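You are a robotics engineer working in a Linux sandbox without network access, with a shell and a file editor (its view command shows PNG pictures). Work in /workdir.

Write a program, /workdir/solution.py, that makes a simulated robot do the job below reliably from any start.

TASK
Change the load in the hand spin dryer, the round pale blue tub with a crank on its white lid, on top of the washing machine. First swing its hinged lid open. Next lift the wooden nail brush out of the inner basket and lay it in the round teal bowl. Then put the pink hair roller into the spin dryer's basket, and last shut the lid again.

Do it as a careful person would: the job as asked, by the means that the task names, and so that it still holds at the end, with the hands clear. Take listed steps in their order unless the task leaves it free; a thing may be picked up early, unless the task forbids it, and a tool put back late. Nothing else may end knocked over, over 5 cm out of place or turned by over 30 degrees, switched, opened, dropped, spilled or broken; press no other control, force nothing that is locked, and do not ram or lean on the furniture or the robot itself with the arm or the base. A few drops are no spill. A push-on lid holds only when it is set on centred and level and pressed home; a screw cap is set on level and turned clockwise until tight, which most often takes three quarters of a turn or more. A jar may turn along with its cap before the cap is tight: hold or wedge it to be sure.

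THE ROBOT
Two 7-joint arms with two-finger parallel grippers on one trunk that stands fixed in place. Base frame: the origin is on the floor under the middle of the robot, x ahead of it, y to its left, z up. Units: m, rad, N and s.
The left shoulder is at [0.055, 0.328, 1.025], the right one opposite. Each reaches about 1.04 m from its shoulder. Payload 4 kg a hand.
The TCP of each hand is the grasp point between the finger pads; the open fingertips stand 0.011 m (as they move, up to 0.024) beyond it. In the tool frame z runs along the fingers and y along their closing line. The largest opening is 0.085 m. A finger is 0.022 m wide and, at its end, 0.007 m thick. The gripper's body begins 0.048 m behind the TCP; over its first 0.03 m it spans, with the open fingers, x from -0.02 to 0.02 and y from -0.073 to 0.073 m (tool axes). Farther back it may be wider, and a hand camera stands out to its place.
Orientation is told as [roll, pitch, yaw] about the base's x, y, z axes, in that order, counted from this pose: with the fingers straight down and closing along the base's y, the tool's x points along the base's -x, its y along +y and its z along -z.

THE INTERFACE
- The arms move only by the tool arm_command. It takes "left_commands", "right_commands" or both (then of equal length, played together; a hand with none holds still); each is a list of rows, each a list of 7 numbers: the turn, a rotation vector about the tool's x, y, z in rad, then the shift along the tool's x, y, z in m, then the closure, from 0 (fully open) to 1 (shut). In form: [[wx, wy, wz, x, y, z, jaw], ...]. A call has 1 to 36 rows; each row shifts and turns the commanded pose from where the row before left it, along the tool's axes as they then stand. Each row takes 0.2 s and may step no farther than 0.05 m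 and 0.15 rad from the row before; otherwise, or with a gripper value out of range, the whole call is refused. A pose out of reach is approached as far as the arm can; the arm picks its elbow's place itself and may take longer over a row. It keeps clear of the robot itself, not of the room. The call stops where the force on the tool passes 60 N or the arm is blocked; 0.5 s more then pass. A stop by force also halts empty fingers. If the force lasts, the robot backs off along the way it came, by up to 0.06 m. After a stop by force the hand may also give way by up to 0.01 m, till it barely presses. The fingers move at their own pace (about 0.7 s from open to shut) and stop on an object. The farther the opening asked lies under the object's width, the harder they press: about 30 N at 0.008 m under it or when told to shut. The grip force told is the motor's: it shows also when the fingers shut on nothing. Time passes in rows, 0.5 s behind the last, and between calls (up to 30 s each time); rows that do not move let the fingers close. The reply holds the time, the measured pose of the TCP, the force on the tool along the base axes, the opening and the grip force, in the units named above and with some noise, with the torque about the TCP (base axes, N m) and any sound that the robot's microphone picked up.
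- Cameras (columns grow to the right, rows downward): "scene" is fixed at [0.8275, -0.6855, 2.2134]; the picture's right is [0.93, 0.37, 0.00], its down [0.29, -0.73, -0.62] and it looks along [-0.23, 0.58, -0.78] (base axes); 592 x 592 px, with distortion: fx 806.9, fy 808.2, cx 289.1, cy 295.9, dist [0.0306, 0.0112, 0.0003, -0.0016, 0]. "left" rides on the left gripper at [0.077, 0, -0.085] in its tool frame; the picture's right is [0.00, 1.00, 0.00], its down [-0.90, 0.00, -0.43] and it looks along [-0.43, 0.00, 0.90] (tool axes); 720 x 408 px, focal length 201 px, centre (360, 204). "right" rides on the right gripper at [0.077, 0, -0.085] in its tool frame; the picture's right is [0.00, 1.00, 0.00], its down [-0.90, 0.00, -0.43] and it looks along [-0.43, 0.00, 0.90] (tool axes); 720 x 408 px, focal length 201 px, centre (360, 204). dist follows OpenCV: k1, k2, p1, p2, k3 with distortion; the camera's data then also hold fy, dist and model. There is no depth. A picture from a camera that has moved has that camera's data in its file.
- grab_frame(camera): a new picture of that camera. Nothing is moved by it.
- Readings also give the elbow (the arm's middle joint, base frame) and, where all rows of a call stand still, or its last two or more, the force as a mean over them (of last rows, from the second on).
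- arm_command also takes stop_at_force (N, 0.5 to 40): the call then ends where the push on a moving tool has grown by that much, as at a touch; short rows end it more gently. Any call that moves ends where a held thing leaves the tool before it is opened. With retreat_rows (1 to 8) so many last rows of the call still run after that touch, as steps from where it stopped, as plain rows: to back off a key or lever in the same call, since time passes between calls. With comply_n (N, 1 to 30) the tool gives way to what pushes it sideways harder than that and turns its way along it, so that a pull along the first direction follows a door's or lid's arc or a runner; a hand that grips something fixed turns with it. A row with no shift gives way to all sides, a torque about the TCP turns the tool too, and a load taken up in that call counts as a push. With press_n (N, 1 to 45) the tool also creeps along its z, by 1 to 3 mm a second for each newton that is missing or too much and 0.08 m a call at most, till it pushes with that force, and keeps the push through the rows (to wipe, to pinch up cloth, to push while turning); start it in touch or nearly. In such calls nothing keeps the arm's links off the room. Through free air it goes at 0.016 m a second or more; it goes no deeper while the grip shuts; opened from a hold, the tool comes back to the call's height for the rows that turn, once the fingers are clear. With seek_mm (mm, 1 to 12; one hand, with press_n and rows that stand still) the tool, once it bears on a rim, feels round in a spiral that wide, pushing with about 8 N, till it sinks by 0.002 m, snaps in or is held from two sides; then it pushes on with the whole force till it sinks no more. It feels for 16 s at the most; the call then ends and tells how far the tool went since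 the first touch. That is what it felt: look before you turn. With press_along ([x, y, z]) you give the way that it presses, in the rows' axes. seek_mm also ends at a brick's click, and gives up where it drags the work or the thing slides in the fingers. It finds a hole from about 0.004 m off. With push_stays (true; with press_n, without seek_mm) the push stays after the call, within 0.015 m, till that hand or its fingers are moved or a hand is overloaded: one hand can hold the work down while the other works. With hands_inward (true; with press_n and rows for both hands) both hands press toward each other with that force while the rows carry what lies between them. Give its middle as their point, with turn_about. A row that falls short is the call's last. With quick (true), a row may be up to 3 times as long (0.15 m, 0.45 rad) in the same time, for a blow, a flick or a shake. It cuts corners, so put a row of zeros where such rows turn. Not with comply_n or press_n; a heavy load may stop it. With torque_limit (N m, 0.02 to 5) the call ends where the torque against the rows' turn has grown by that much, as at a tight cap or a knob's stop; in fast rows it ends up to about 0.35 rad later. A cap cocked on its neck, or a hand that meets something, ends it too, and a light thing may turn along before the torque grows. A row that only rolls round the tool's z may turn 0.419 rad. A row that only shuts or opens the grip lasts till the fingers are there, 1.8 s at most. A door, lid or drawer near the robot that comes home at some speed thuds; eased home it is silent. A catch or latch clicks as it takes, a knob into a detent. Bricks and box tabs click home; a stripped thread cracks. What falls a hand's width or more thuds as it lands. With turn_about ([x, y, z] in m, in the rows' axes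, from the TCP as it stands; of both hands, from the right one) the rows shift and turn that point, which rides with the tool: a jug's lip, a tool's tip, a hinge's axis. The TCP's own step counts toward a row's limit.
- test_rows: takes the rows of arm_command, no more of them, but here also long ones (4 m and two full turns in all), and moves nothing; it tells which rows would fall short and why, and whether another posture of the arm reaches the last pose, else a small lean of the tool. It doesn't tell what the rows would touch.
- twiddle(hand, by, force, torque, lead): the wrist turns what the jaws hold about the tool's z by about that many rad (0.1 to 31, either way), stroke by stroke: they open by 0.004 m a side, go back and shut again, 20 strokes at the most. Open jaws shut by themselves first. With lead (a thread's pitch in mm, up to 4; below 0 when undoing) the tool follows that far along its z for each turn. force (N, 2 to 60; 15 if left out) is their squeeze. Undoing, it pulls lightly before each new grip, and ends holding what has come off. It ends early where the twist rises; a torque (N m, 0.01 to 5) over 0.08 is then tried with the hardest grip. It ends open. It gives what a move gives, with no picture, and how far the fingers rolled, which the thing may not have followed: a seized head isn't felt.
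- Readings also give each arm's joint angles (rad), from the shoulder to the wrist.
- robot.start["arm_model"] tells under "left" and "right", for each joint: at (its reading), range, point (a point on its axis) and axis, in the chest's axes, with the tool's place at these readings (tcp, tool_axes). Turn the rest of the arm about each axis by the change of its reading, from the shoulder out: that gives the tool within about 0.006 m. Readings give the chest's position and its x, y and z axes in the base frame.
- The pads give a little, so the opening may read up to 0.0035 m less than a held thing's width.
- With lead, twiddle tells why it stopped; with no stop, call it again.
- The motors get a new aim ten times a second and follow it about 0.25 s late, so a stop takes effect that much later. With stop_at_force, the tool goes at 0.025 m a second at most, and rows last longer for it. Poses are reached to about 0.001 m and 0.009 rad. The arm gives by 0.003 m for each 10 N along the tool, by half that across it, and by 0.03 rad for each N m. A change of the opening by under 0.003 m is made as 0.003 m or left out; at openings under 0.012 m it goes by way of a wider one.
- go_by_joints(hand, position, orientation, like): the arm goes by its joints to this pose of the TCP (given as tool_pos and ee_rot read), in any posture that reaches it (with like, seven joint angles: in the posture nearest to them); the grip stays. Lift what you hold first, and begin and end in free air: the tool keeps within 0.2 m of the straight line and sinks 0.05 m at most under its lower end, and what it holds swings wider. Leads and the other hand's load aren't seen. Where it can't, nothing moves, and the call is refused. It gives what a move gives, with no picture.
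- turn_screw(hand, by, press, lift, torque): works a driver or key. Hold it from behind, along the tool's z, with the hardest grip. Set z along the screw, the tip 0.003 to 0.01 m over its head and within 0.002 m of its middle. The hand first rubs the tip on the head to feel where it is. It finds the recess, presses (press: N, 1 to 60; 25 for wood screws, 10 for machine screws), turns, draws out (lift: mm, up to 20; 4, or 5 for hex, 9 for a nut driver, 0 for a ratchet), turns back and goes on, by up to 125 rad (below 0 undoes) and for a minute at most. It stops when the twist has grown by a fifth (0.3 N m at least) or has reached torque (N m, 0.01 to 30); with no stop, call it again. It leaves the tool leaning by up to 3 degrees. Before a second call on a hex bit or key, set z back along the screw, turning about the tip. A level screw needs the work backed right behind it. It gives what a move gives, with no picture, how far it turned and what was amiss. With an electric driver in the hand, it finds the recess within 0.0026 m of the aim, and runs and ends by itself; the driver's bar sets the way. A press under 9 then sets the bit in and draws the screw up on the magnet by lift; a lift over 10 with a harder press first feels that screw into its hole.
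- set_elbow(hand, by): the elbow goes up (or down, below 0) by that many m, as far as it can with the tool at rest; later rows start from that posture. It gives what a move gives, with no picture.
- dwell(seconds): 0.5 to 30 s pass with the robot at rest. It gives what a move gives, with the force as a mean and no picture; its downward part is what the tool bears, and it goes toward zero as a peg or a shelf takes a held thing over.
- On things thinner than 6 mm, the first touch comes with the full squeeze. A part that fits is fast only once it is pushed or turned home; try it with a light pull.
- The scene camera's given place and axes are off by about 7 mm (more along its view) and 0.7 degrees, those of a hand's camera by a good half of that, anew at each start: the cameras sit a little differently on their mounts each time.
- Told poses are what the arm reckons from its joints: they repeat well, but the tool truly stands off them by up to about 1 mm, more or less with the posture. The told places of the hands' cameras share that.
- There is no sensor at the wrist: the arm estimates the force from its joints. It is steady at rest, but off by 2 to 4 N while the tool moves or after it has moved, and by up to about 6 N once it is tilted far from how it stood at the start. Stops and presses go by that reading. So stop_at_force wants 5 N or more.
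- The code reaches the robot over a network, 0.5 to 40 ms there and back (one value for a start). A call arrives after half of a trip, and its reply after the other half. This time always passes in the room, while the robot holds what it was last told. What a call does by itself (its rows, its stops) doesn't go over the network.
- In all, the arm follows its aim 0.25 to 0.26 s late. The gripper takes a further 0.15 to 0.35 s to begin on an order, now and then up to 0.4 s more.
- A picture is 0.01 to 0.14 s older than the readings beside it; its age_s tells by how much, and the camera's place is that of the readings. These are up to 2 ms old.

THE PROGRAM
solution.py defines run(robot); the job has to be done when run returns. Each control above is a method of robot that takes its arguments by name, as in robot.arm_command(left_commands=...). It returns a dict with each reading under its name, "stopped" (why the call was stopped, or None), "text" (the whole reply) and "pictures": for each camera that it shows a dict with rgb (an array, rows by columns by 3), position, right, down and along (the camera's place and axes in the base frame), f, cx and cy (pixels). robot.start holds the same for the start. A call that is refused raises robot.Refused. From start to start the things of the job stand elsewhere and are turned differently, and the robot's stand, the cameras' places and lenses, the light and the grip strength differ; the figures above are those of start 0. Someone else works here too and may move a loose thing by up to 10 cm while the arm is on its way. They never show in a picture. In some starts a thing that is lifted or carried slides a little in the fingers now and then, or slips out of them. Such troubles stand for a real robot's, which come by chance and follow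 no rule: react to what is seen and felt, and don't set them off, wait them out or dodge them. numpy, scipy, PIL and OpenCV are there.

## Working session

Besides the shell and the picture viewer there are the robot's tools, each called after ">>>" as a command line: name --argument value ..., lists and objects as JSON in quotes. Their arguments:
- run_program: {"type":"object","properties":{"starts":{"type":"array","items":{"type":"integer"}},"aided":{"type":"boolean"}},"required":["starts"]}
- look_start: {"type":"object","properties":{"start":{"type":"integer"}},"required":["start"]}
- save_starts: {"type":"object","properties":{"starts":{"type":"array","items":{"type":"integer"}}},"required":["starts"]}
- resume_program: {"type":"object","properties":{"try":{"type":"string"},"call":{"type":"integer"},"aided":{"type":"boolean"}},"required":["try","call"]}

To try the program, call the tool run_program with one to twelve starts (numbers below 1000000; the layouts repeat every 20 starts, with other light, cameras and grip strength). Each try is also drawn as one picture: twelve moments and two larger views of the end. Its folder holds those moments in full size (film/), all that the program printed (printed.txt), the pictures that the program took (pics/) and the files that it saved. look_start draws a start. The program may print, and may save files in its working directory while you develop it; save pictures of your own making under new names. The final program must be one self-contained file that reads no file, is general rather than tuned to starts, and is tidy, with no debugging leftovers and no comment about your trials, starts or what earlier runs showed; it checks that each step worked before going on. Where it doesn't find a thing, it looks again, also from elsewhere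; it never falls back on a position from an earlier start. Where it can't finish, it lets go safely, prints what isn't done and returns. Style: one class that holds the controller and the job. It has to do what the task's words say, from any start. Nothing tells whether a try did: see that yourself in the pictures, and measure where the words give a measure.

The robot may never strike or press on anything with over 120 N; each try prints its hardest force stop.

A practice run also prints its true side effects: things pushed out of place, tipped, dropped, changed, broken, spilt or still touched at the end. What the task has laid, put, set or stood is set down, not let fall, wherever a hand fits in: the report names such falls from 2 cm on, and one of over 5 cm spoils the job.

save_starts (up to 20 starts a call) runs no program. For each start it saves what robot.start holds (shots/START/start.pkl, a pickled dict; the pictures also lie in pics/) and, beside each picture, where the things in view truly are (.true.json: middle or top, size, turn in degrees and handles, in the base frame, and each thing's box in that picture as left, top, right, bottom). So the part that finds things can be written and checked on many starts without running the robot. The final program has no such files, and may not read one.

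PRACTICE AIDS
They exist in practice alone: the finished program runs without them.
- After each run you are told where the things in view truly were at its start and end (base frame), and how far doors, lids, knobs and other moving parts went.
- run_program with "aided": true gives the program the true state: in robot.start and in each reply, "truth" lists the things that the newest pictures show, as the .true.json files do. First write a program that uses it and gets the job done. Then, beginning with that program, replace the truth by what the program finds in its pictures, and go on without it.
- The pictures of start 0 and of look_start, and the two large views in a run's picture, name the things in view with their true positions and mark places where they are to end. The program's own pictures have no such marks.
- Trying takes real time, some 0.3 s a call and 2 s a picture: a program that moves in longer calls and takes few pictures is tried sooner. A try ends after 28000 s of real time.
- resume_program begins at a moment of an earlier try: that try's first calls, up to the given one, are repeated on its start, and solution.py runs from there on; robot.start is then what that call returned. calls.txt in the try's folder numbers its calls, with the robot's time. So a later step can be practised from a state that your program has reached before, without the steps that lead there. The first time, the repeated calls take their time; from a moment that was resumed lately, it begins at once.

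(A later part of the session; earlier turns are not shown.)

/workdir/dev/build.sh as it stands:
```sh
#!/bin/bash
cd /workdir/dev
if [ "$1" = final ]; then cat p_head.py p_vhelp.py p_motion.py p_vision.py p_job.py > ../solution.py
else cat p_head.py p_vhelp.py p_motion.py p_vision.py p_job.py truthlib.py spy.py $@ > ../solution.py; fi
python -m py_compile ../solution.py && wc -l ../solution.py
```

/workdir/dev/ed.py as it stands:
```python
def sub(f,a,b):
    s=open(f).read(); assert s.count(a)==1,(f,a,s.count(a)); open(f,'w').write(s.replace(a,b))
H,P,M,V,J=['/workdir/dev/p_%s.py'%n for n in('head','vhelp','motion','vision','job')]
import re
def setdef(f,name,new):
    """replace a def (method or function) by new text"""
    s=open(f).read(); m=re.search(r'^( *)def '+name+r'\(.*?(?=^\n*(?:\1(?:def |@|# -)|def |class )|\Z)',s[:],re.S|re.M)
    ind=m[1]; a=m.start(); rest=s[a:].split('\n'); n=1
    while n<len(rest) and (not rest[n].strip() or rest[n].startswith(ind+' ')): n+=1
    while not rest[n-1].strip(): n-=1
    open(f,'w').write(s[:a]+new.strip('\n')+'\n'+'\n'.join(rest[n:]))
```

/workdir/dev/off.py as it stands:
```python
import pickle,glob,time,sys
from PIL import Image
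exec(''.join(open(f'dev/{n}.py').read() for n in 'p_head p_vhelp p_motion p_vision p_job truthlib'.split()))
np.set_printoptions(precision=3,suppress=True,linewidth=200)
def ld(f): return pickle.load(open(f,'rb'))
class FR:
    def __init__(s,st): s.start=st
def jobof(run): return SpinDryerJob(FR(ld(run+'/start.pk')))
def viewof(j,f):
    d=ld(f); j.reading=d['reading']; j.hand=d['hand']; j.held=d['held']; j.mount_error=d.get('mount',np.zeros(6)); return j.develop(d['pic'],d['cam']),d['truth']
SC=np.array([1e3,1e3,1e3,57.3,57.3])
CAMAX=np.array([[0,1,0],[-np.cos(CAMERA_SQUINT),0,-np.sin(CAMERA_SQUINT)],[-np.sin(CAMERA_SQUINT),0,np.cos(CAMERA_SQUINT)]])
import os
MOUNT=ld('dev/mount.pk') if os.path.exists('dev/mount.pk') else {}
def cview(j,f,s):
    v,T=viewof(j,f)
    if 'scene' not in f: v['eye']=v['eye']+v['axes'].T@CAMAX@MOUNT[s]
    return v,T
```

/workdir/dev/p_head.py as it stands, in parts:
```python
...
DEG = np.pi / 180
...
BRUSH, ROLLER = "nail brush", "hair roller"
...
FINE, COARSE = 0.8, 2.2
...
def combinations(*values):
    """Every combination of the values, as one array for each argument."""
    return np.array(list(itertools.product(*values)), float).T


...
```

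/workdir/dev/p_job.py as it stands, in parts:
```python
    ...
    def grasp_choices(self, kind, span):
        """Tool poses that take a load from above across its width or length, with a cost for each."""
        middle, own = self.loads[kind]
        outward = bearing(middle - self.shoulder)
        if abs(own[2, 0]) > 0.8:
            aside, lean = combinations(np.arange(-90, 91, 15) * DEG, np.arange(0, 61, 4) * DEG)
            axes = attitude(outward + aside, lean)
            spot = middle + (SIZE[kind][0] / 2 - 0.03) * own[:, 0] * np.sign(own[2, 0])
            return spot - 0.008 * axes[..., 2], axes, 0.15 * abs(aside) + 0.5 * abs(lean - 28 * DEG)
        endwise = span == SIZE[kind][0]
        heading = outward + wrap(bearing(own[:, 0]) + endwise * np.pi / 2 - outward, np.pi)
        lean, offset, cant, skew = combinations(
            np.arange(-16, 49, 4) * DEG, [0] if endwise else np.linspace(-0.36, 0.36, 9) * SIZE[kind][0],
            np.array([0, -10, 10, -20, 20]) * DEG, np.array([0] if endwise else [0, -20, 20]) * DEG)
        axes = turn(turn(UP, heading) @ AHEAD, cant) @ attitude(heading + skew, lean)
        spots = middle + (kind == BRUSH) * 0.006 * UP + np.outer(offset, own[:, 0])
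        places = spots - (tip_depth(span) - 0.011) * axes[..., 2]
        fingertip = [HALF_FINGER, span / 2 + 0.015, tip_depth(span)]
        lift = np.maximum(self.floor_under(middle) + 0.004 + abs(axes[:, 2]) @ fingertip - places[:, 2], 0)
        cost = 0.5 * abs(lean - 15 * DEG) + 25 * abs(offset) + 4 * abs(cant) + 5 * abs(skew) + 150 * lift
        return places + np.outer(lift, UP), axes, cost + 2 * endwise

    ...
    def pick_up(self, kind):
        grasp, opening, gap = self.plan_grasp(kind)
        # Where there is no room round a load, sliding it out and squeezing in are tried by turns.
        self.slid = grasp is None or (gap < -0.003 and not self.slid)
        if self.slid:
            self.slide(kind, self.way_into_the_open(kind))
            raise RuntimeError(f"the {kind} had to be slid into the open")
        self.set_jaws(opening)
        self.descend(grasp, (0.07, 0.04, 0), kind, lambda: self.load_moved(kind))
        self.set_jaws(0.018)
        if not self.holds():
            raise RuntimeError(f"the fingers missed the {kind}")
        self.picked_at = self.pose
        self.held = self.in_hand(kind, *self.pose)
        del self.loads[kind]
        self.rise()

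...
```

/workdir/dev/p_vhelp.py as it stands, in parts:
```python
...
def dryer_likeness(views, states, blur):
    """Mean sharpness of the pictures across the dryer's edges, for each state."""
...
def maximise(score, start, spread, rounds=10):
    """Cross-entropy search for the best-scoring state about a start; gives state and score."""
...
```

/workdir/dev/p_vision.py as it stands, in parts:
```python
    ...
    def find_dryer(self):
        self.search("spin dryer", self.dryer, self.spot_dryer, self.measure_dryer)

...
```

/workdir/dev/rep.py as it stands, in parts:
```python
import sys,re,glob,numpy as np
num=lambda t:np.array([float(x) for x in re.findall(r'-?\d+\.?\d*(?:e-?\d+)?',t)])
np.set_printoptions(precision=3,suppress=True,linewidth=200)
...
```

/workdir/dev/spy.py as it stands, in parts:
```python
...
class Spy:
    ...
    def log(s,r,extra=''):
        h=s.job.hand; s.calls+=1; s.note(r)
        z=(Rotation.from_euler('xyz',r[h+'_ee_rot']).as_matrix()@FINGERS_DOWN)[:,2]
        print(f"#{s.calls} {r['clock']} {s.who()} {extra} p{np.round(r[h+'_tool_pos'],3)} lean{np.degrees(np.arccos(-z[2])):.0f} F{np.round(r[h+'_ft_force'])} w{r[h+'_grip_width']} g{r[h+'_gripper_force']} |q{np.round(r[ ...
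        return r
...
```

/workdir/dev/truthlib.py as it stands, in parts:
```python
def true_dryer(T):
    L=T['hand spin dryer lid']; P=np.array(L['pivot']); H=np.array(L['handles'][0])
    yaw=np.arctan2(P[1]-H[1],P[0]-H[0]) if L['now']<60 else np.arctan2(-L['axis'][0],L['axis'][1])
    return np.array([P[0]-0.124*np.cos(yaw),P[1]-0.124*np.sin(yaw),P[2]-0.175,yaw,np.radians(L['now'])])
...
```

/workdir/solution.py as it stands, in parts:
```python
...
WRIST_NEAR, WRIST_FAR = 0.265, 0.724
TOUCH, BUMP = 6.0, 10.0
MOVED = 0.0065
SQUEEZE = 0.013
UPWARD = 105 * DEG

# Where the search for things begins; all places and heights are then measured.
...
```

```bash
cd /workdir && for s in 88 108 128; do echo == $s; awk '/Done: open/,/Done: lay/' runs/020_start$s/log.txt | grep -E 'find_load \(.nail|plan_grasp|slide/shift|lower_to_touch n|pick_up/rise' | sed -E 's/\|q.*\|//; s/ [BRD]\[[^]]*\]//g; s/STOP stopped in row.*//; s/array//g' | cut -c1-170; done; echo == 83; awk '/Done: lay/,/Done: put/' runs/020_start83/log.txt | grep -E 'find_load \(.hair|plan_grasp|slide/shift|slide n|lower_to_touch n|pick_up/rise|Trying|drift' | sed -E 's/\|q.*\|//; s/ [BN]\[[^]]*\]//g; s/STOP stopped in row.*//; s/array//g' | cut -c1-190
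```

```text
== 88
  = find_load ('nail brush', 'err', ([1.1, 1.4, 4.3]), ([1.  , 0.06, 0.  ]), ([1.  , 0.05, 0.  ]))
  = find_load ('nail brush', 'err', ([2.6, 1. , 4.3]), ([1.  , 0.06, 0.  ]), ([1.  , 0.05, 0.  ]))
  = find_load ('nail brush', 'err', ([0.6, 1. , 4.3]), ([-1.  , -0.07, -0.  ]), ([1.  , 0.09, 0.  ]))
  = plan_grasp ((([ 0.0269, -0.0012,  0.024 ]), ([ 0.62,  0.31, -0.72])), np.float64(0.052), 'gap', ([-0.0066]))
#61 134.2 pick_up/slide/shift n11 p[0.932 0.233 0.958] lean45 F[ 0. -3.  5.] w0.0 g22.4  93.6 N[0.924 0.245 0.916] 
  = find_load ('nail brush', 'err', ([0.9, 0.1, 4.3]), ([ 0.98, -0.19,  0.  ]), ([ 0.99, -0.16,  0.  ]))
  = plan_grasp ((([ 0.0179, -0.0061,  0.0148]), ([ 0.63,  0.1 , -0.77])), np.float64(0.064), 'gap', ([0.0047]))
#81 170.3 pick_up/rise/shift n14 p[0.944 0.24  1.098] lean48 F[ 1. -2. -2.] w0.038 g27.7  93.6 N[0.931 0.236 1.076]t8 
#91 186.4 set_down/lower_to_touch n25 p[ 0.699 -0.097  0.904] lean28 F[-0. -1. -0.] w0.038 g27.2  93.6 N[0.683 -0.088 0.887]t12 
== 108
  = find_load ('nail brush', 'err', ([-0.4, -0.4, -1.8]), ([0.99, 0.1 , 0.  ]), ([1.  , 0.05, 0.  ]))
#38 81.8 slide/shift n8 p[0.91  0.203 0.955] lean33 F[6. 4. 6.] w0.0 g22.5  94.1 N[0.892 0.199 0.915] 
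  = find_load ('nail brush', 'err', ([-0.9,  0.3, -1.8]), ([1.  , 0.04, 0.  ]), ([1.  , 0.03, 0.  ]))
#49 105.8 slide/shift n8 p[0.913 0.17  0.955] lean36 F[0. 2. 8.] w0.0 g25.2  94.1 N[0.881 0.181 0.915] 
  = find_load ('nail brush', 'err', ([ 0.2, -0.1, -1.8]), ([ 1.  , -0.03,  0.  ]), ([ 1.  , -0.02,  0.  ]))
  = plan_grasp ((([0.0289, 0.0027, 0.0247]), ([ 0.46, -0.31, -0.83])), np.float64(0.064), 'gap', ([-0.0071]))
#63 136.3 pick_up/slide/shift n10 p[0.935 0.209 0.955] lean37 F[ 2. -0.  7.] w0.0 g25.4  94.1 N[0.904 0.191 0.916]t2 
  = find_load ('nail brush', 'err', ([-1.2,  0.8, -1.8]), ([0.96, 0.29, 0.  ]), ([0.97, 0.26, 0.  ]))
  = plan_grasp ((([0.0266, 0.0116, 0.0247]), ([ 0.54, -0.15, -0.83])), np.float64(0.064), 'gap', ([0.0063]))
#83 171.6 pick_up/rise/shift n13 p[0.931 0.203 1.091] lean43 F[1. 0. 1.] w0.0416 g31.9  94.1 N[0.91 0.19 1.064]t10 
#93 186.1 set_down/lower_to_touch n25 p[ 0.704 -0.089  0.906] lean32 F[2. 0. 4.] w0.0416 g32.0  94.1 N[0.678 -0.084 0.882]t19 
== 128
  = find_load ('nail brush', 'err', ([ 0.9, -1.3,  0.5]), ([1.  , 0.08, 0.  ]), ([1.  , 0.05, 0.  ]))
#37 81.6 slide/shift n7 p[0.918 0.209 0.953] lean36 F[ 2. -2.  4.] w0.0 g34.0  94.1 N[0.884 0.215 0.913] 
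  = find_load ('nail brush', 'err', ([-1.2, -0.7,  0.5]), ([ 1.  ,  0.07, -0.  ]), ([1.  , 0.07, 0.  ]))
#48 103.8 slide/shift n7 p[0.9   0.221 0.953] lean32 F[6. 1. 6.] w0.0 g34.4  94.1 N[0.865 0.215 0.913] 
  = find_load ('nail brush', 'err', ([ 1.2, -0.1,  0.5]), ([ 1.  ,  0.08, -0.  ]), ([1.  , 0.07, 0.  ]))
  = plan_grasp (None, None, 'gap', ([-0.013]))
#62 133.7 pick_up/slide/shift n11 p[0.933 0.207 0.944] lean34 F[ 0. -1.  2.] w0.0 g31.8  94.1 N[0.88 0.22 0.927]t20 
  = find_load ('nail brush', 'err', ([ 0.3, -0.9,  0.5]), ([-1.,  0.,  0.]), ([ 1.  , -0.02,  0.  ]))
  = plan_grasp ((([0.0285, 0.0013, 0.0242]), ([ 0.5 , -0.12, -0.86])), np.float64(0.064), 'gap', ([-0.0099]))
#81 167.0 pick_up/rise/shift n13 p[0.907 0.221 1.091] lean39 F[-2.  0.  1.] w0.0421 g43.8  94.1 N[0.878 0.205 1.062]t8 
#91 182.7 set_down/lower_to_touch n25 p[ 0.701 -0.084  0.9  ] lean40 F[0. 1. 4.] w0.0385 g44.3  94.1 N[0.67 -0.089 0.877]t3 
== 83
  = find_load ('hair roller', 'err', ([-1.2,  0.7,  1.4]), ([ 0., -0.,  1.]), ([0., 0., 1.]))
#99 196.6 lower_to_touch n22 p[0.601 0.146 0.866] lean30 F[2. 0. 3.] w0.0309 g34.6  D[0.791 0.181 0.84 ] 94.2 R[0.598 0.162 0.858]t90 
  = find_load ('hair roller', 'err', ([-3.2, -0.4,  2.4]), ([-0.03,  1.  , -0.  ]), ([0.98, 0.17, 0.  ]))
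  = plan_grasp ((([-0.002 , -0.0001,  0.0097]), ([ 0.28,  0.01, -0.96])), 0.085, 'gap', ([-0.0089]))
#118 244.3 pick_up/slide n17 p[0.643 0.146 0.886] lean36 F[0. 1. 3.] w0.0 g26.6  D[0.791 0.181 0.84 ] 94.2 R[0.662 0.175 0.854]t90 
Trying again: the hair roller had to be slid into the open.
  = find_load ('hair roller', 'err', ([-2.7, -0.6,  2.4]), ([ 0.,  1., -0.]), ([0.98, 0.17, 0.  ]))
  = plan_grasp ((([-0.002 ,  0.    ,  0.0096]), ([ 0.28, -0.  , -0.96])), 0.085, 'gap', ([-0.0089]))
  ~ drift pick_up/descend/load_moved (([0., 0.]), ([0., 0.], dtype=float32))
Trying again: the hair roller has moved.
  = find_load ('hair roller', 'err', ([-1.2, -0.8,  2.4]), ([ 0.08, -1.  ,  0.  ]), ([0.98, 0.17, 0.  ]))
  = plan_grasp ((([-0.0051, -0.0004,  0.0099]), ([ 0.69,  0.06, -0.72])), 0.085, 'gap', ([-0.0037]))
#141 288.5 pick_up/slide n17 p[0.646 0.146 0.888] lean36 F[ 0. -1.  1.] w0.0 g27.8  D[0.791 0.181 0.84 ] 94.2 R[0.662 0.176 0.854]t90 
#142 291.2 pick_up/slide/shift n11 p[0.616 0.146 0.862] lean36 F[-0.  1.  3.] w0.0 g28.6  D[0.791 0.181 0.84 ] 94.2 R[0.662 0.176 0.854]t90 
Trying again: the hair roller had to be slid into the open.
  = find_load ('hair roller', 'err', ([-1. , -0.4,  2.4]), ([ 0.14, -0.99,  0.  ]), ([0.98, 0.19, 0.  ]))
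  = plan_grasp ((([-0.0054, -0.0008,  0.0095]), ([ 0.74,  0.11, -0.67])), 0.085, 'gap', ([-0.0018]))
  ~ drift pick_up/descend/load_moved (([0., 0.]), ([0.88, 0.88], dtype=float32))
  ~ drift pick_up/descend/load_moved (([0., 0.]), ([0.68, 0.68], dtype=float32))
  ~ drift pick_up/descend/load_moved (([0., 0.]), ([0.63, 0.63], dtype=float32))
#159 319.2 pick_up/rise/shift n9 p[0.637 0.172 0.966] lean48 F[-0. -0. -3.] w0.0639 g33.0  D[0.791 0.181 0.84 ] 94.2 R[0.643 0.173 0.954]t90 
  ~ drift set_down/descend/dryer_moved (([ 12., -12.]), ([0.31, 0.47]))
Trying again: the spin dryer has moved.
  ~ drift set_down/descend/dryer_moved (([0., 0.]), ([0.46, 0.46]))
  ~ drift set_down/descend/dryer_moved (([0., 0.]), ([0.42, 0.42]))
  ~ drift set_down/descend/dryer_moved (([0., 0.]), ([0.25, 0.25]))
#177 343.5 set_down/lower_to_touch n28 p[0.803 0.179 0.936] lean35 F[3. 0. 2.] w0.0639 g33.1  D[0.79  0.181 0.84 ] 94.2 R[0.807 0.178 0.921]t90 
```

```bash
cd /workdir && python - <<'E'
exec(open('dev/ed.py').read())
sub(J,'''        # Where there is no room round a load, sliding it out and squeezing in are tried by turns.
        self.slid = grasp is None or (gap < -0.003 and not self.slid)
''','''        # Where there is little room round the brush, sliding it out and squeezing in take turns.
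        self.slid = grasp is None or (kind == BRUSH and gap < -0.003 and not self.slid)
''')
sub(J,"np.arange(-16, 49, 4) * DEG, [0] if endwise","np.arange(-16, 61, 4) * DEG, [0] if endwise")
import re,glob,numpy as np,collections
S=collections.defaultdict(list); D=collections.defaultdict(list); A=[]
num=lambda t:np.array([float(x) for x in re.findall(r'-?\d+\.?\d*(?:e-?\d+)?',t.replace('float64','').replace('float32',''))])
for f in sorted(glob.glob('runs/01[6-9]*/log.txt')+glob.glob('runs/02*/log.txt')):
    best=0
    for l in open(f):
        if '~ fit_dryer' in l:
            v=num(l.split('(',1)[1]); best=max(best,v[-1]); ang=v[4]; who=l.split()[2].split('/')[0]
        elif '= find_dryer' in l:
            k=(who,'shut' if ang<0.2 else 'half' if ang<1.2 else 'open'); S[k].append((best,*abs(num(l.split("'err'")[1]))) if "'err'" in l else (best,0,0,0,0,0)); best=0
        elif '~ drift' in l:
            v=num(l.split('(',1)[1]); D[l.split()[2]].append((np.hypot(*v[:2]),v[2]))
np.set_printoptions(precision=2,suppress=True)
for k,v in S.items(): v=np.array(v); print(k,len(v),np.sort(v[:,0])[:4],v[:,1:].max(0))
for k,v in D.items(): v=np.array(v); print(k,len(v),np.sort(v[:,0])[-6:],np.sort(v[:,1])[:8])
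E
```

```text
('open_lid', 'shut') 31 [0.48 0.51 0.53 0.53] [3.2 3.6 4.9 0.7 2. ]
('open_lid', 'half') 2 [0.61 0.62] [4.  0.4 1.7 0.7 2. ]
('shut_lid', 'half') 25 [0.45 0.49 0.5  0.51] [ 4.3  2.7  6.   7.6 26.7]
('shut_lid', 'shut') 33 [0.46 0.47 0.47 0.48] [ 4.   4.2  5.5  7.8 31.1]
('open_lid', 'open') 9 [0.57 0.58 0.59 0.59] [3.1 3.6 4.8 1.  2.3]
('shut_lid', 'open') 12 [0.49 0.53 0.56 0.57] [ 3.2  3.4  4.   6.9 23.6]
('find_dryer', 'open') 2 [0.51 0.54] [ 2.   0.2  3.5  8.7 36.6]
open_lid/dryer_moved 21 [0. 0. 0. 0. 0. 4.] [0.44 0.48 0.5  0.57 0.57 0.57 0.58 0.58]
pick_up/descend/load_moved 147 [ 3.54  3.54  3.54 17.5  27.04 94.14] [-0.01  0.    0.    0.22  0.26  0.36  0.39  0.4 ]
set_down/descend/bowl_moved 63 [3.   3.   3.   4.24 4.24 4.24] [0.44 0.45 0.45 0.45 0.47 0.48 0.49 0.57]
set_down/descend/dryer_moved 65 [ 4.    4.    5.66  5.66 16.49 16.97] [0.25 0.25 0.25 0.25 0.25 0.25 0.25 0.25]
shut_lid/dryer_moved 49 [0. 0. 4. 4. 4. 4.] [0.31 0.33 0.34 0.34 0.34 0.35 0.36 0.36]
```

```bash
cd /workdir && python - <<'E'
import re,glob,numpy as np
num=lambda t:np.array([float(x) for x in re.findall(r'-?\d+\.?\d*(?:e-?\d+)?',t.replace('float64','').replace('float32',''))])
for f in sorted(glob.glob('runs/01[6-9]*/log.txt')+glob.glob('runs/02*/log.txt')):
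    L=open(f).read().splitlines()
    for i,l in enumerate(L):
        if '= find_dryer' in l and "'err'" in l and abs(num(l.split("'err'")[1]))[3:].max()>4:
            print(f); 
            for x in L[i-4:i+2]: print('    ',re.sub(r'\|q.*\|','',x)[:190])
E
```

```text
runs/020_start83/log.txt
     #167 329.5 find_dryer/look_at/travel n3 p[0.738 0.186 1.172] lean33 F[-1.  0. -2.] w0.0639 g32.8  D[0.791 0.181 0.84 ] 94.2 N[0.58 -0.084 0.86] R[0.742 0.186 1.158]t90 B[0.584 -0.087 0.87] 
     #169 330.9 find_dryer/look_at/travel n3 p[0.717 0.187 1.12 ] lean46 F[ 0.  0. -2.] w0.0639 g33.0  D[0.791 0.181 0.84 ] 94.2 N[0.58 -0.084 0.86] R[0.724 0.186 1.107]t90 B[0.584 -0.087 0.87] 
       ~ fit_dryer find_dryer (array([ 0.7903,  0.1807,  0.8435, -0.0614,  1.0059]), np.float64(0.49))
       ~ fit_dryer find_dryer (array([ 0.9136, -0.0139,  0.8382, -0.0933,  1.2116]), np.float64(0.21))
       = find_dryer ('err', array([ -1.2,  -0.2,   3.5,  -8.7, -36.6]))
     #171 333.4 set_down/descend/travel n4 p[0.802 0.178 1.07 ] lean36 F[-1.  1. -0.] w0.0639 g32.0  D[0.791 0.181 0.84 ] 94.2 N[0.58 -0.084 0.86] R[0.806 0.177 1.056]t90 B[0.584 -0.087 0.87] 
runs/020_start83/log.txt
     #195 374.4 shut_lid/find_dryer/look_at/travel n5 p[0.651 0.186 1.183] lean95 F[ 0. -0. -2.] w0.0852 g0.1  D[0.788 0.181 0.84 ] 94.3 N[0.58 -0.084 0.86] R[0.8 0.18 0.896]t90 B[0.584 -0.087 0.
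     #197 376.5 shut_lid/find_dryer/look_at/travel n7 p[0.682 0.185 1.108] lean61 F[ 0.  0. -0.] w0.0852 g0.1  D[0.788 0.181 0.84 ] 94.3 N[0.58 -0.084 0.86] R[0.8 0.18 0.896]t90 B[0.584 -0.087 0.
       ~ fit_dryer shut_lid/find_dryer (array([ 0.7923,  0.1793,  0.8386, -0.0462,  1.1026]), np.float64(0.46))
       ~ fit_dryer shut_lid/find_dryer (array([1.0236, 0.236 , 0.848 , 0.763 , 0.0059]), np.float64(0.22))
       = find_dryer ('err', array([  3.8,  -1.6,  -1.4,  -7.8, -31.1]))
     #199 378.6 shut_lid/set_jaws n1 p[0.682 0.185 1.107] lean61 F[ 0. -1. -0.] w0.072 g0.1  D[0.788 0.181 0.84 ] 94.3 N[0.58 -0.084 0.86] R[0.8 0.18 0.896]t90 B[0.584 -0.087 0.87] 
runs/020_start83/log.txt
     #208 391.1 shut_lid/find_dryer/look_at/travel n4 p[0.659 0.186 1.181] lean96 F[-0. -0. -1.] w0.0852 g0.1  D[0.788 0.181 0.84 ] 94.3 N[0.58 -0.084 0.86] R[0.8 0.18 0.896]t90 B[0.584 -0.087 0.
     #210 393.5 shut_lid/find_dryer/look_at/travel n7 p[0.685 0.185 1.105] lean61 F[0. 1. 0.] w0.0852 g0.0  D[0.788 0.181 0.84 ] 94.3 N[0.58 -0.084 0.86] R[0.8 0.18 0.896]t90 B[0.584 -0.087 0.87]
       ~ fit_dryer shut_lid/find_dryer (array([ 0.7925,  0.1796,  0.8389, -0.041 ,  1.1227]), np.float64(0.46))
       ~ fit_dryer shut_lid/find_dryer (array([ 1.0305,  0.0954,  0.8296, -0.7446, -0.0876]), np.float64(0.21))
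       = find_dryer ('err', array([  4. ,  -1.3,  -1.1,  -7.5, -30. ]))
     #212 395.7 shut_lid/set_jaws n1 p[0.685 0.184 1.106] lean61 F[-0.  1.  0.] w0.072 g0.1  D[0.788 0.181 0.84 ] 94.3 N[0.58 -0.084 0.86] R[0.8 0.18 0.896]t90 B[0.584 -0.087 0.87] 
runs/020_start83/log.txt
     #221 408.8 shut_lid/find_dryer/look_at/travel n4 p[0.661 0.185 1.183] lean96 F[0. 1. 0.] w0.0852 g0.0  D[0.788 0.181 0.84 ] 94.3 N[0.58 -0.084 0.86] R[0.8 0.18 0.896]t90 B[0.584 -0.087 0.87]
     #223 410.9 shut_lid/find_dryer/look_at/travel n7 p[0.686 0.184 1.105] lean61 F[-0. -0. -1.] w0.0852 g0.1  D[0.788 0.181 0.84 ] 94.3 N[0.58 -0.084 0.86] R[0.8 0.18 0.896]t90 B[0.584 -0.087 0.
       ~ fit_dryer shut_lid/find_dryer (array([ 0.7931,  0.1817,  0.8354, -0.0563,  1.1586]), np.float64(0.45))
       ~ fit_dryer shut_lid/find_dryer (array([ 0.7923,  0.183 ,  0.8392, -0.0421,  1.1795]), np.float64(0.45))
       = find_dryer ('err', array([  3.8,   2.1,  -0.8,  -7.6, -26.7]))
     #225 413.0 shut_lid/set_jaws n1 p[0.686 0.184 1.105] lean61 F[-1. -0. -0.] w0.072 g0.0  D[0.788 0.181 0.84 ] 94.3 N[0.58 -0.084 0.86] R[0.8 0.18 0.896]t90 B[0.584 -0.087 0.87] 
runs/020_start83/log.txt
     #234 428.7 shut_lid/find_dryer/look_at/travel n4 p[0.67  0.188 1.187] lean96 F[-1. -0.  0.] w0.0852 g0.0  D[0.788 0.181 0.84 ] 94.3 N[0.58 -0.084 0.86] R[0.8 0.18 0.896]t90 B[0.584 -0.087 0.
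     #236 431.7 shut_lid/find_dryer/look_at/travel n7 p[0.684 0.189 1.105] lean61 F[ 1.  0. -1.] w0.0852 g0.1  D[0.788 0.181 0.84 ] 94.3 N[0.58 -0.084 0.86] R[0.8 0.18 0.896]t90 B[0.584 -0.087 0.
       ~ fit_dryer shut_lid/find_dryer (array([ 0.7855,  0.1817,  0.8438, -0.0312,  1.2222]), np.float64(0.48))
       ~ fit_dryer shut_lid/find_dryer (array([ 0.7856,  0.1818,  0.8437, -0.0303,  1.2332]), np.float64(0.49))
       = find_dryer ('err', array([ -2.9,   1. ,   3.7,  -6.9, -23.6]))
     #238 434.0 shut_lid/set_jaws n1 p[0.684 0.189 1.105] lean61 F[ 1.  0. -1.] w0.072 g0.0  D[0.788 0.181 0.84 ] 94.3 N[0.58 -0.084 0.86] R[0.8 0.18 0.896]t90 B[0.584 -0.087 0.87] 
runs/020_start83/log.txt
     #247 448.0 shut_lid/find_dryer/look_at/travel n4 p[0.67  0.185 1.194] lean95 F[ 2.  1. -1.] w0.0852 g0.0  D[0.788 0.181 0.84 ] 94.3 N[0.58 -0.084 0.86] R[0.8 0.18 0.896]t90 B[0.584 -0.087 0.
     #249 450.6 shut_lid/find_dryer/look_at/travel n7 p[0.678 0.185 1.11 ] lean61 F[-1.  1.  0.] w0.0852 g0.1  D[0.788 0.181 0.84 ] 94.3 N[0.58 -0.084 0.86] R[0.8 0.18 0.896]t90 B[0.584 -0.087 0.
       ~ fit_dryer shut_lid/find_dryer (array([ 0.786 ,  0.182 ,  0.8435, -0.0147,  1.272 ]), np.float64(0.47))
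       ~ fit_dryer shut_lid/find_dryer (array([ 0.9828,  0.4502,  0.8378, -0.7753,  0.0934]), np.float64(0.23))
       = find_dryer ('err', array([ -2.5,   1.2,   3.5,  -6. , -21.4]))
     #251 452.7 shut_lid/set_jaws n1 p[0.678 0.185 1.11 ] lean61 F[-1.  1.  0.] w0.072 g0.1  D[0.788 0.181 0.84 ] 94.3 N[0.58 -0.084 0.86] R[0.8 0.18 0.896]t90 B[0.584 -0.087 0.87] 
runs/020_start83/log.txt
     #260 466.7 shut_lid/find_dryer/look_at/travel n4 p[0.676 0.183 1.197] lean96 F[ 1.  1. -1.] w0.0852 g0.0  D[0.788 0.181 0.84 ] 94.3 N[0.58 -0.084 0.86] R[0.8 0.18 0.896]t90 B[0.584 -0.087 0.
     #262 469.2 shut_lid/find_dryer/look_at/travel n7 p[0.679 0.183 1.108] lean60 F[ 1. -1. -0.] w0.0852 g0.0  D[0.788 0.181 0.84 ] 94.3 N[0.58 -0.084 0.86] R[0.8 0.18 0.896]t90 B[0.584 -0.087 0.
       ~ fit_dryer shut_lid/find_dryer (array([0.787 , 0.1817, 0.8432, 0.0121, 1.3224]), np.float64(0.48))
       ~ fit_dryer shut_lid/find_dryer (array([ 1.0346,  0.444 ,  0.8312, -0.4021,  0.0214]), np.float64(0.22))
       = find_dryer ('err', array([ -1.5,   0.8,   3.2,  -4.5, -18.5]))
     #264 471.2 shut_lid/set_jaws n1 p[0.679 0.184 1.109] lean60 F[ 1. -1. -0.] w0.072 g0.1  D[0.788 0.181 0.84 ] 94.3 N[0.58 -0.084 0.86] R[0.8 0.18 0.896]t90 B[0.584 -0.087 0.87] 
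runs/020_start83/log.txt
     #273 485.8 shut_lid/find_dryer/look_at/travel n5 p[0.684 0.179 1.198] lean95 F[-0. -0. -1.] w0.0852 g0.1  D[0.788 0.181 0.84 ] 94.3 N[0.58 -0.084 0.86] R[0.8 0.18 0.896]t90 B[0.584 -0.087 0.
     #275 488.3 shut_lid/find_dryer/look_at/travel n7 p[0.68  0.181 1.11 ] lean61 F[0. 1. 0.] w0.0852 g0.1  D[0.788 0.181 0.84 ] 94.3 N[0.58 -0.084 0.86] R[0.8 0.18 0.896]t90 B[0.584 -0.087 0.87]
       ~ fit_dryer shut_lid/find_dryer (array([0.7915, 0.1816, 0.8396, 0.1296, 1.4756]), np.float64(0.53))
       ~ fit_dryer shut_lid/find_dryer (array([0.7876, 0.182 , 0.8422, 0.151 , 1.4165]), np.float64(0.51))
       = find_dryer ('err', array([ 3. ,  0.7, -0.4,  2.3, -9.8]))
     #277 490.4 shut_lid/set_jaws n1 p[0.679 0.18  1.109] lean60 F[-0.  1.  0.] w0.072 g0.0  D[0.788 0.181 0.84 ] 94.3 N[0.58 -0.084 0.86] R[0.8 0.18 0.896]t90 B[0.584 -0.087 0.87] 
```

```bash
cd /workdir && python - <<'E'
exec(open('dev/ed.py').read())
setdef(P,'fit_dryer','''
def fit_dryer(views, guess):
    """State of the dryer near a guess that best fits the pictures, and how well it does."""
    def likeness(blur):
        return lambda states: dryer_likeness(views, states, blur)

    state, _ = maximise(likeness(COARSE), guess, [0.008, 0.008, 0.005, 0, 0], 5)
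    for yaws, angles in ((np.arange(-30, 31, 2) * DEG, np.arange(0, 101, 3) * DEG - state[4]),
                         (np.arange(-4, 5) * DEG, np.arange(-8, 9) * DEG)):
        trials = state + combinations([0], [0], [0], yaws, angles).T
        state = trials[np.argmax(likeness(COARSE)(trials) + likeness(FINE)(trials))]
    return maximise(likeness(FINE), state, [0.002, 0.002, 0.003, 0.015, 0.015], 14)
''')
E
cat > dev/t21.py <<'E'
exec(open('/workdir/dev/off.py').read())
worst=[]
for run in sorted(glob.glob('runs/'+sys.argv[1])):
    j=jobof(run); F=sorted(f for f in glob.glob(run+'/s*find_dryer.pkl') if 'scene' not in f); o=[]
    for a,b in zip(F[::2],F[1::2]):
        (v1,_),(v2,T)=viewof(j,a),viewof(j,b); g=ld(a)['dryer']; t=time.time()
        s,sc=fit_dryer([v1,v2],g); e=(s-true_dryer(T))*SC
        o.append(f"{true_dryer(T)[4]*57.3:.0f}:{abs(e[:3]).max():.0f}/{e[3]:.1f}/{e[4]:.1f}({sc:.2f})")
    print(run[5:],' '.join(o),round(time.time()-t,1))
E
python dev/t21.py '020_start83'; python dev/t21.py '01[678]*'
```

```text
020_start83 -0:0/0.4/0.0(0.66) 94:1/-0.1/-0.3(0.60) 94:3/-0.4/0.6(0.56) 94:3/-0.4/0.7(0.56) 94:3/-0.6/1.7(0.67) 94:3/-0.5/1.4(0.65) 94:2/-0.4/0.3(0.65) 94:2/-0.6/0.3(0.64) 94:3/-0.6/-0.9(0.64) 94:4/-0.6/1.8(0.65) 94:3/-0.6/2.1(0.64) 94:3/-0.5/1.9(0.63) 94:2/-0.7/-0.5(0.63) 94:3/0.2/-1.4(0.58) 47:2/-0.2/0.3(0.58) -0:1/0.3/0.0(0.65) 1.0
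016_start22 -0:1/0.6/-0.3(0.62) 94:4/-0.1/-1.9(0.62) 94:2/-0.6/-1.4(0.63) 49:1/-0.0/-0.3(0.58) -0:1/0.0/-0.5(0.67) 0.6
016_start40 -0:1/0.2/-0.0(0.63) 94:2/0.3/-1.0(0.58) 94:2/0.1/-0.5(0.56) 47:2/0.5/0.1(0.53) -0:1/0.0/-0.1(0.60) 0.6
016_start47 -0:1/-0.3/-0.4(0.62) 94:1/-0.5/-0.1(0.61) 94:1/-0.4/-0.2(0.59) 48:4/-0.3/0.4(0.54) -0:1/-0.0/-0.2(0.66) 0.6
017_start41 -0:4/0.6/0.3(0.64) 95:2/0.5/2.2(0.59) 95:2/0.5/2.1(0.56) 46:6/0.5/-0.3(0.48) -0:2/0.7/0.2(0.63) 0.7
017_start44 -0:2/0.2/0.3(0.57) 94:3/0.3/-1.7(0.59) 94:1/0.0/-0.5(0.60) 47:3/-0.3/0.4(0.55) -0:1/0.4/-0.1(0.47) 0.6
017_start46 -0:1/-0.3/-0.1(0.53) 94:1/-0.2/-0.2(0.61) 94:2/-0.4/-0.4(0.61) 49:2/0.0/0.1(0.58) -0:1/-0.5/-0.0(0.60) 0.7
017_start48 -0:4/0.5/-0.1(0.67) 94:3/0.7/0.0(0.58) 94:3/0.1/2.1(0.57) 46:7/-1.2/1.3(0.48) -0:4/0.4/-0.1(0.68) 0.7
017_start49 -0:1/0.3/0.2(0.48) 94:1/-0.4/-0.1(0.58) 94:2/0.0/-0.2(0.56) 47:3/-0.9/0.1(0.54) -0:1/0.5/0.2(0.48) 0.7
018_start60 -0:1/0.1/-0.2(0.65) 94:2/-0.5/-0.3(0.61) 94:2/-0.6/-0.0(0.61) 46:2/-0.7/0.3(0.56) -0:1/0.2/-0.2(0.59) 0.7
018_start61 -0:2/0.7/-0.1(0.64) 94:3/0.1/-0.8(0.58) 94:3/0.8/1.7(0.59) 45:2/-0.6/0.6(0.51) -0:2/0.8/0.0(0.64) 0.7
018_start62 -0:1/-0.1/-0.1(0.65) 94:4/-0.6/2.2(0.59) 94:2/-1.2/-1.1(0.57) 49:2/-0.3/0.2(0.57) -0:2/-0.3/-0.1(0.65) 0.7
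018_start63 -0:4/0.1/0.8(0.51) 94:2/0.5/-0.4(0.56) 94:2/-0.6/-0.1(0.56) 47:4/-0.5/0.9(0.55) -0:1/0.3/0.1(0.58) 0.7
018_start65 -0:1/0.1/0.3(0.54) 94:1/-0.7/0.2(0.61) 94:2/-0.1/0.5(0.60) 46:3/-0.5/0.5(0.56) -0:1/-0.3/0.2(0.53) 0.7
018_start68 -0:1/0.0/-0.3(0.62) 94:2/0.2/0.2(0.58) 95:2/0.3/-0.2(0.57) 47:1/0.3/0.5(0.51) -0:1/-0.0/-0.3(0.60) 0.6
```

```bash
cd /workdir && python - <<'E'
exec(open('dev/ed.py').read())
sub(H,'''TOUCH, BUMP = 6.0, 10.0
MOVED = 0.0065
SQUEEZE = 0.013
UPWARD = 105 * DEG
''','''TOUCH, BUMP = 6.0, 10.0  # forces that end a guarded move
MOVED = 0.0065  # a thing seen this far off its place has been moved
SQUEEZE = 0.013  # the most by which a guarded move may cut into the margins of the models
UPWARD = 105 * DEG  # the hand's lean at the tab of the wide-open lid
''')
E
dev/build.sh final; awk '{ if (length($0)>110) print FILENAME": "FNR": "length($0) }' dev/p_{head,vhelp,motion,vision,job}.py; awk 'length($0)>100' solution.py | wc -l; python - <<'E'
import ast,re
s=open('/workdir/solution.py').read(); t=ast.parse(s)
names=[n.id for a in t.body if isinstance(a,ast.Assign) for tg in a.targets for n in ast.walk(tg) if isinstance(n,ast.Name)]+[n.name for n in ast.walk(t) if isinstance(n,ast.FunctionDef)]+['contextlib','itertools','cKDTree','least_squares']
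print([n for n in names if len(re.findall(r'\b'+n+r'\b',s))<2])
E
dev/build.sh
```

```text
1256 ../solution.py
dev/p_vhelp.py: 38: 111
dev/p_vhelp.py: 110: 113
dev/p_job.py: 118: 111
49
['__init__']
1327 ../solution.py
```

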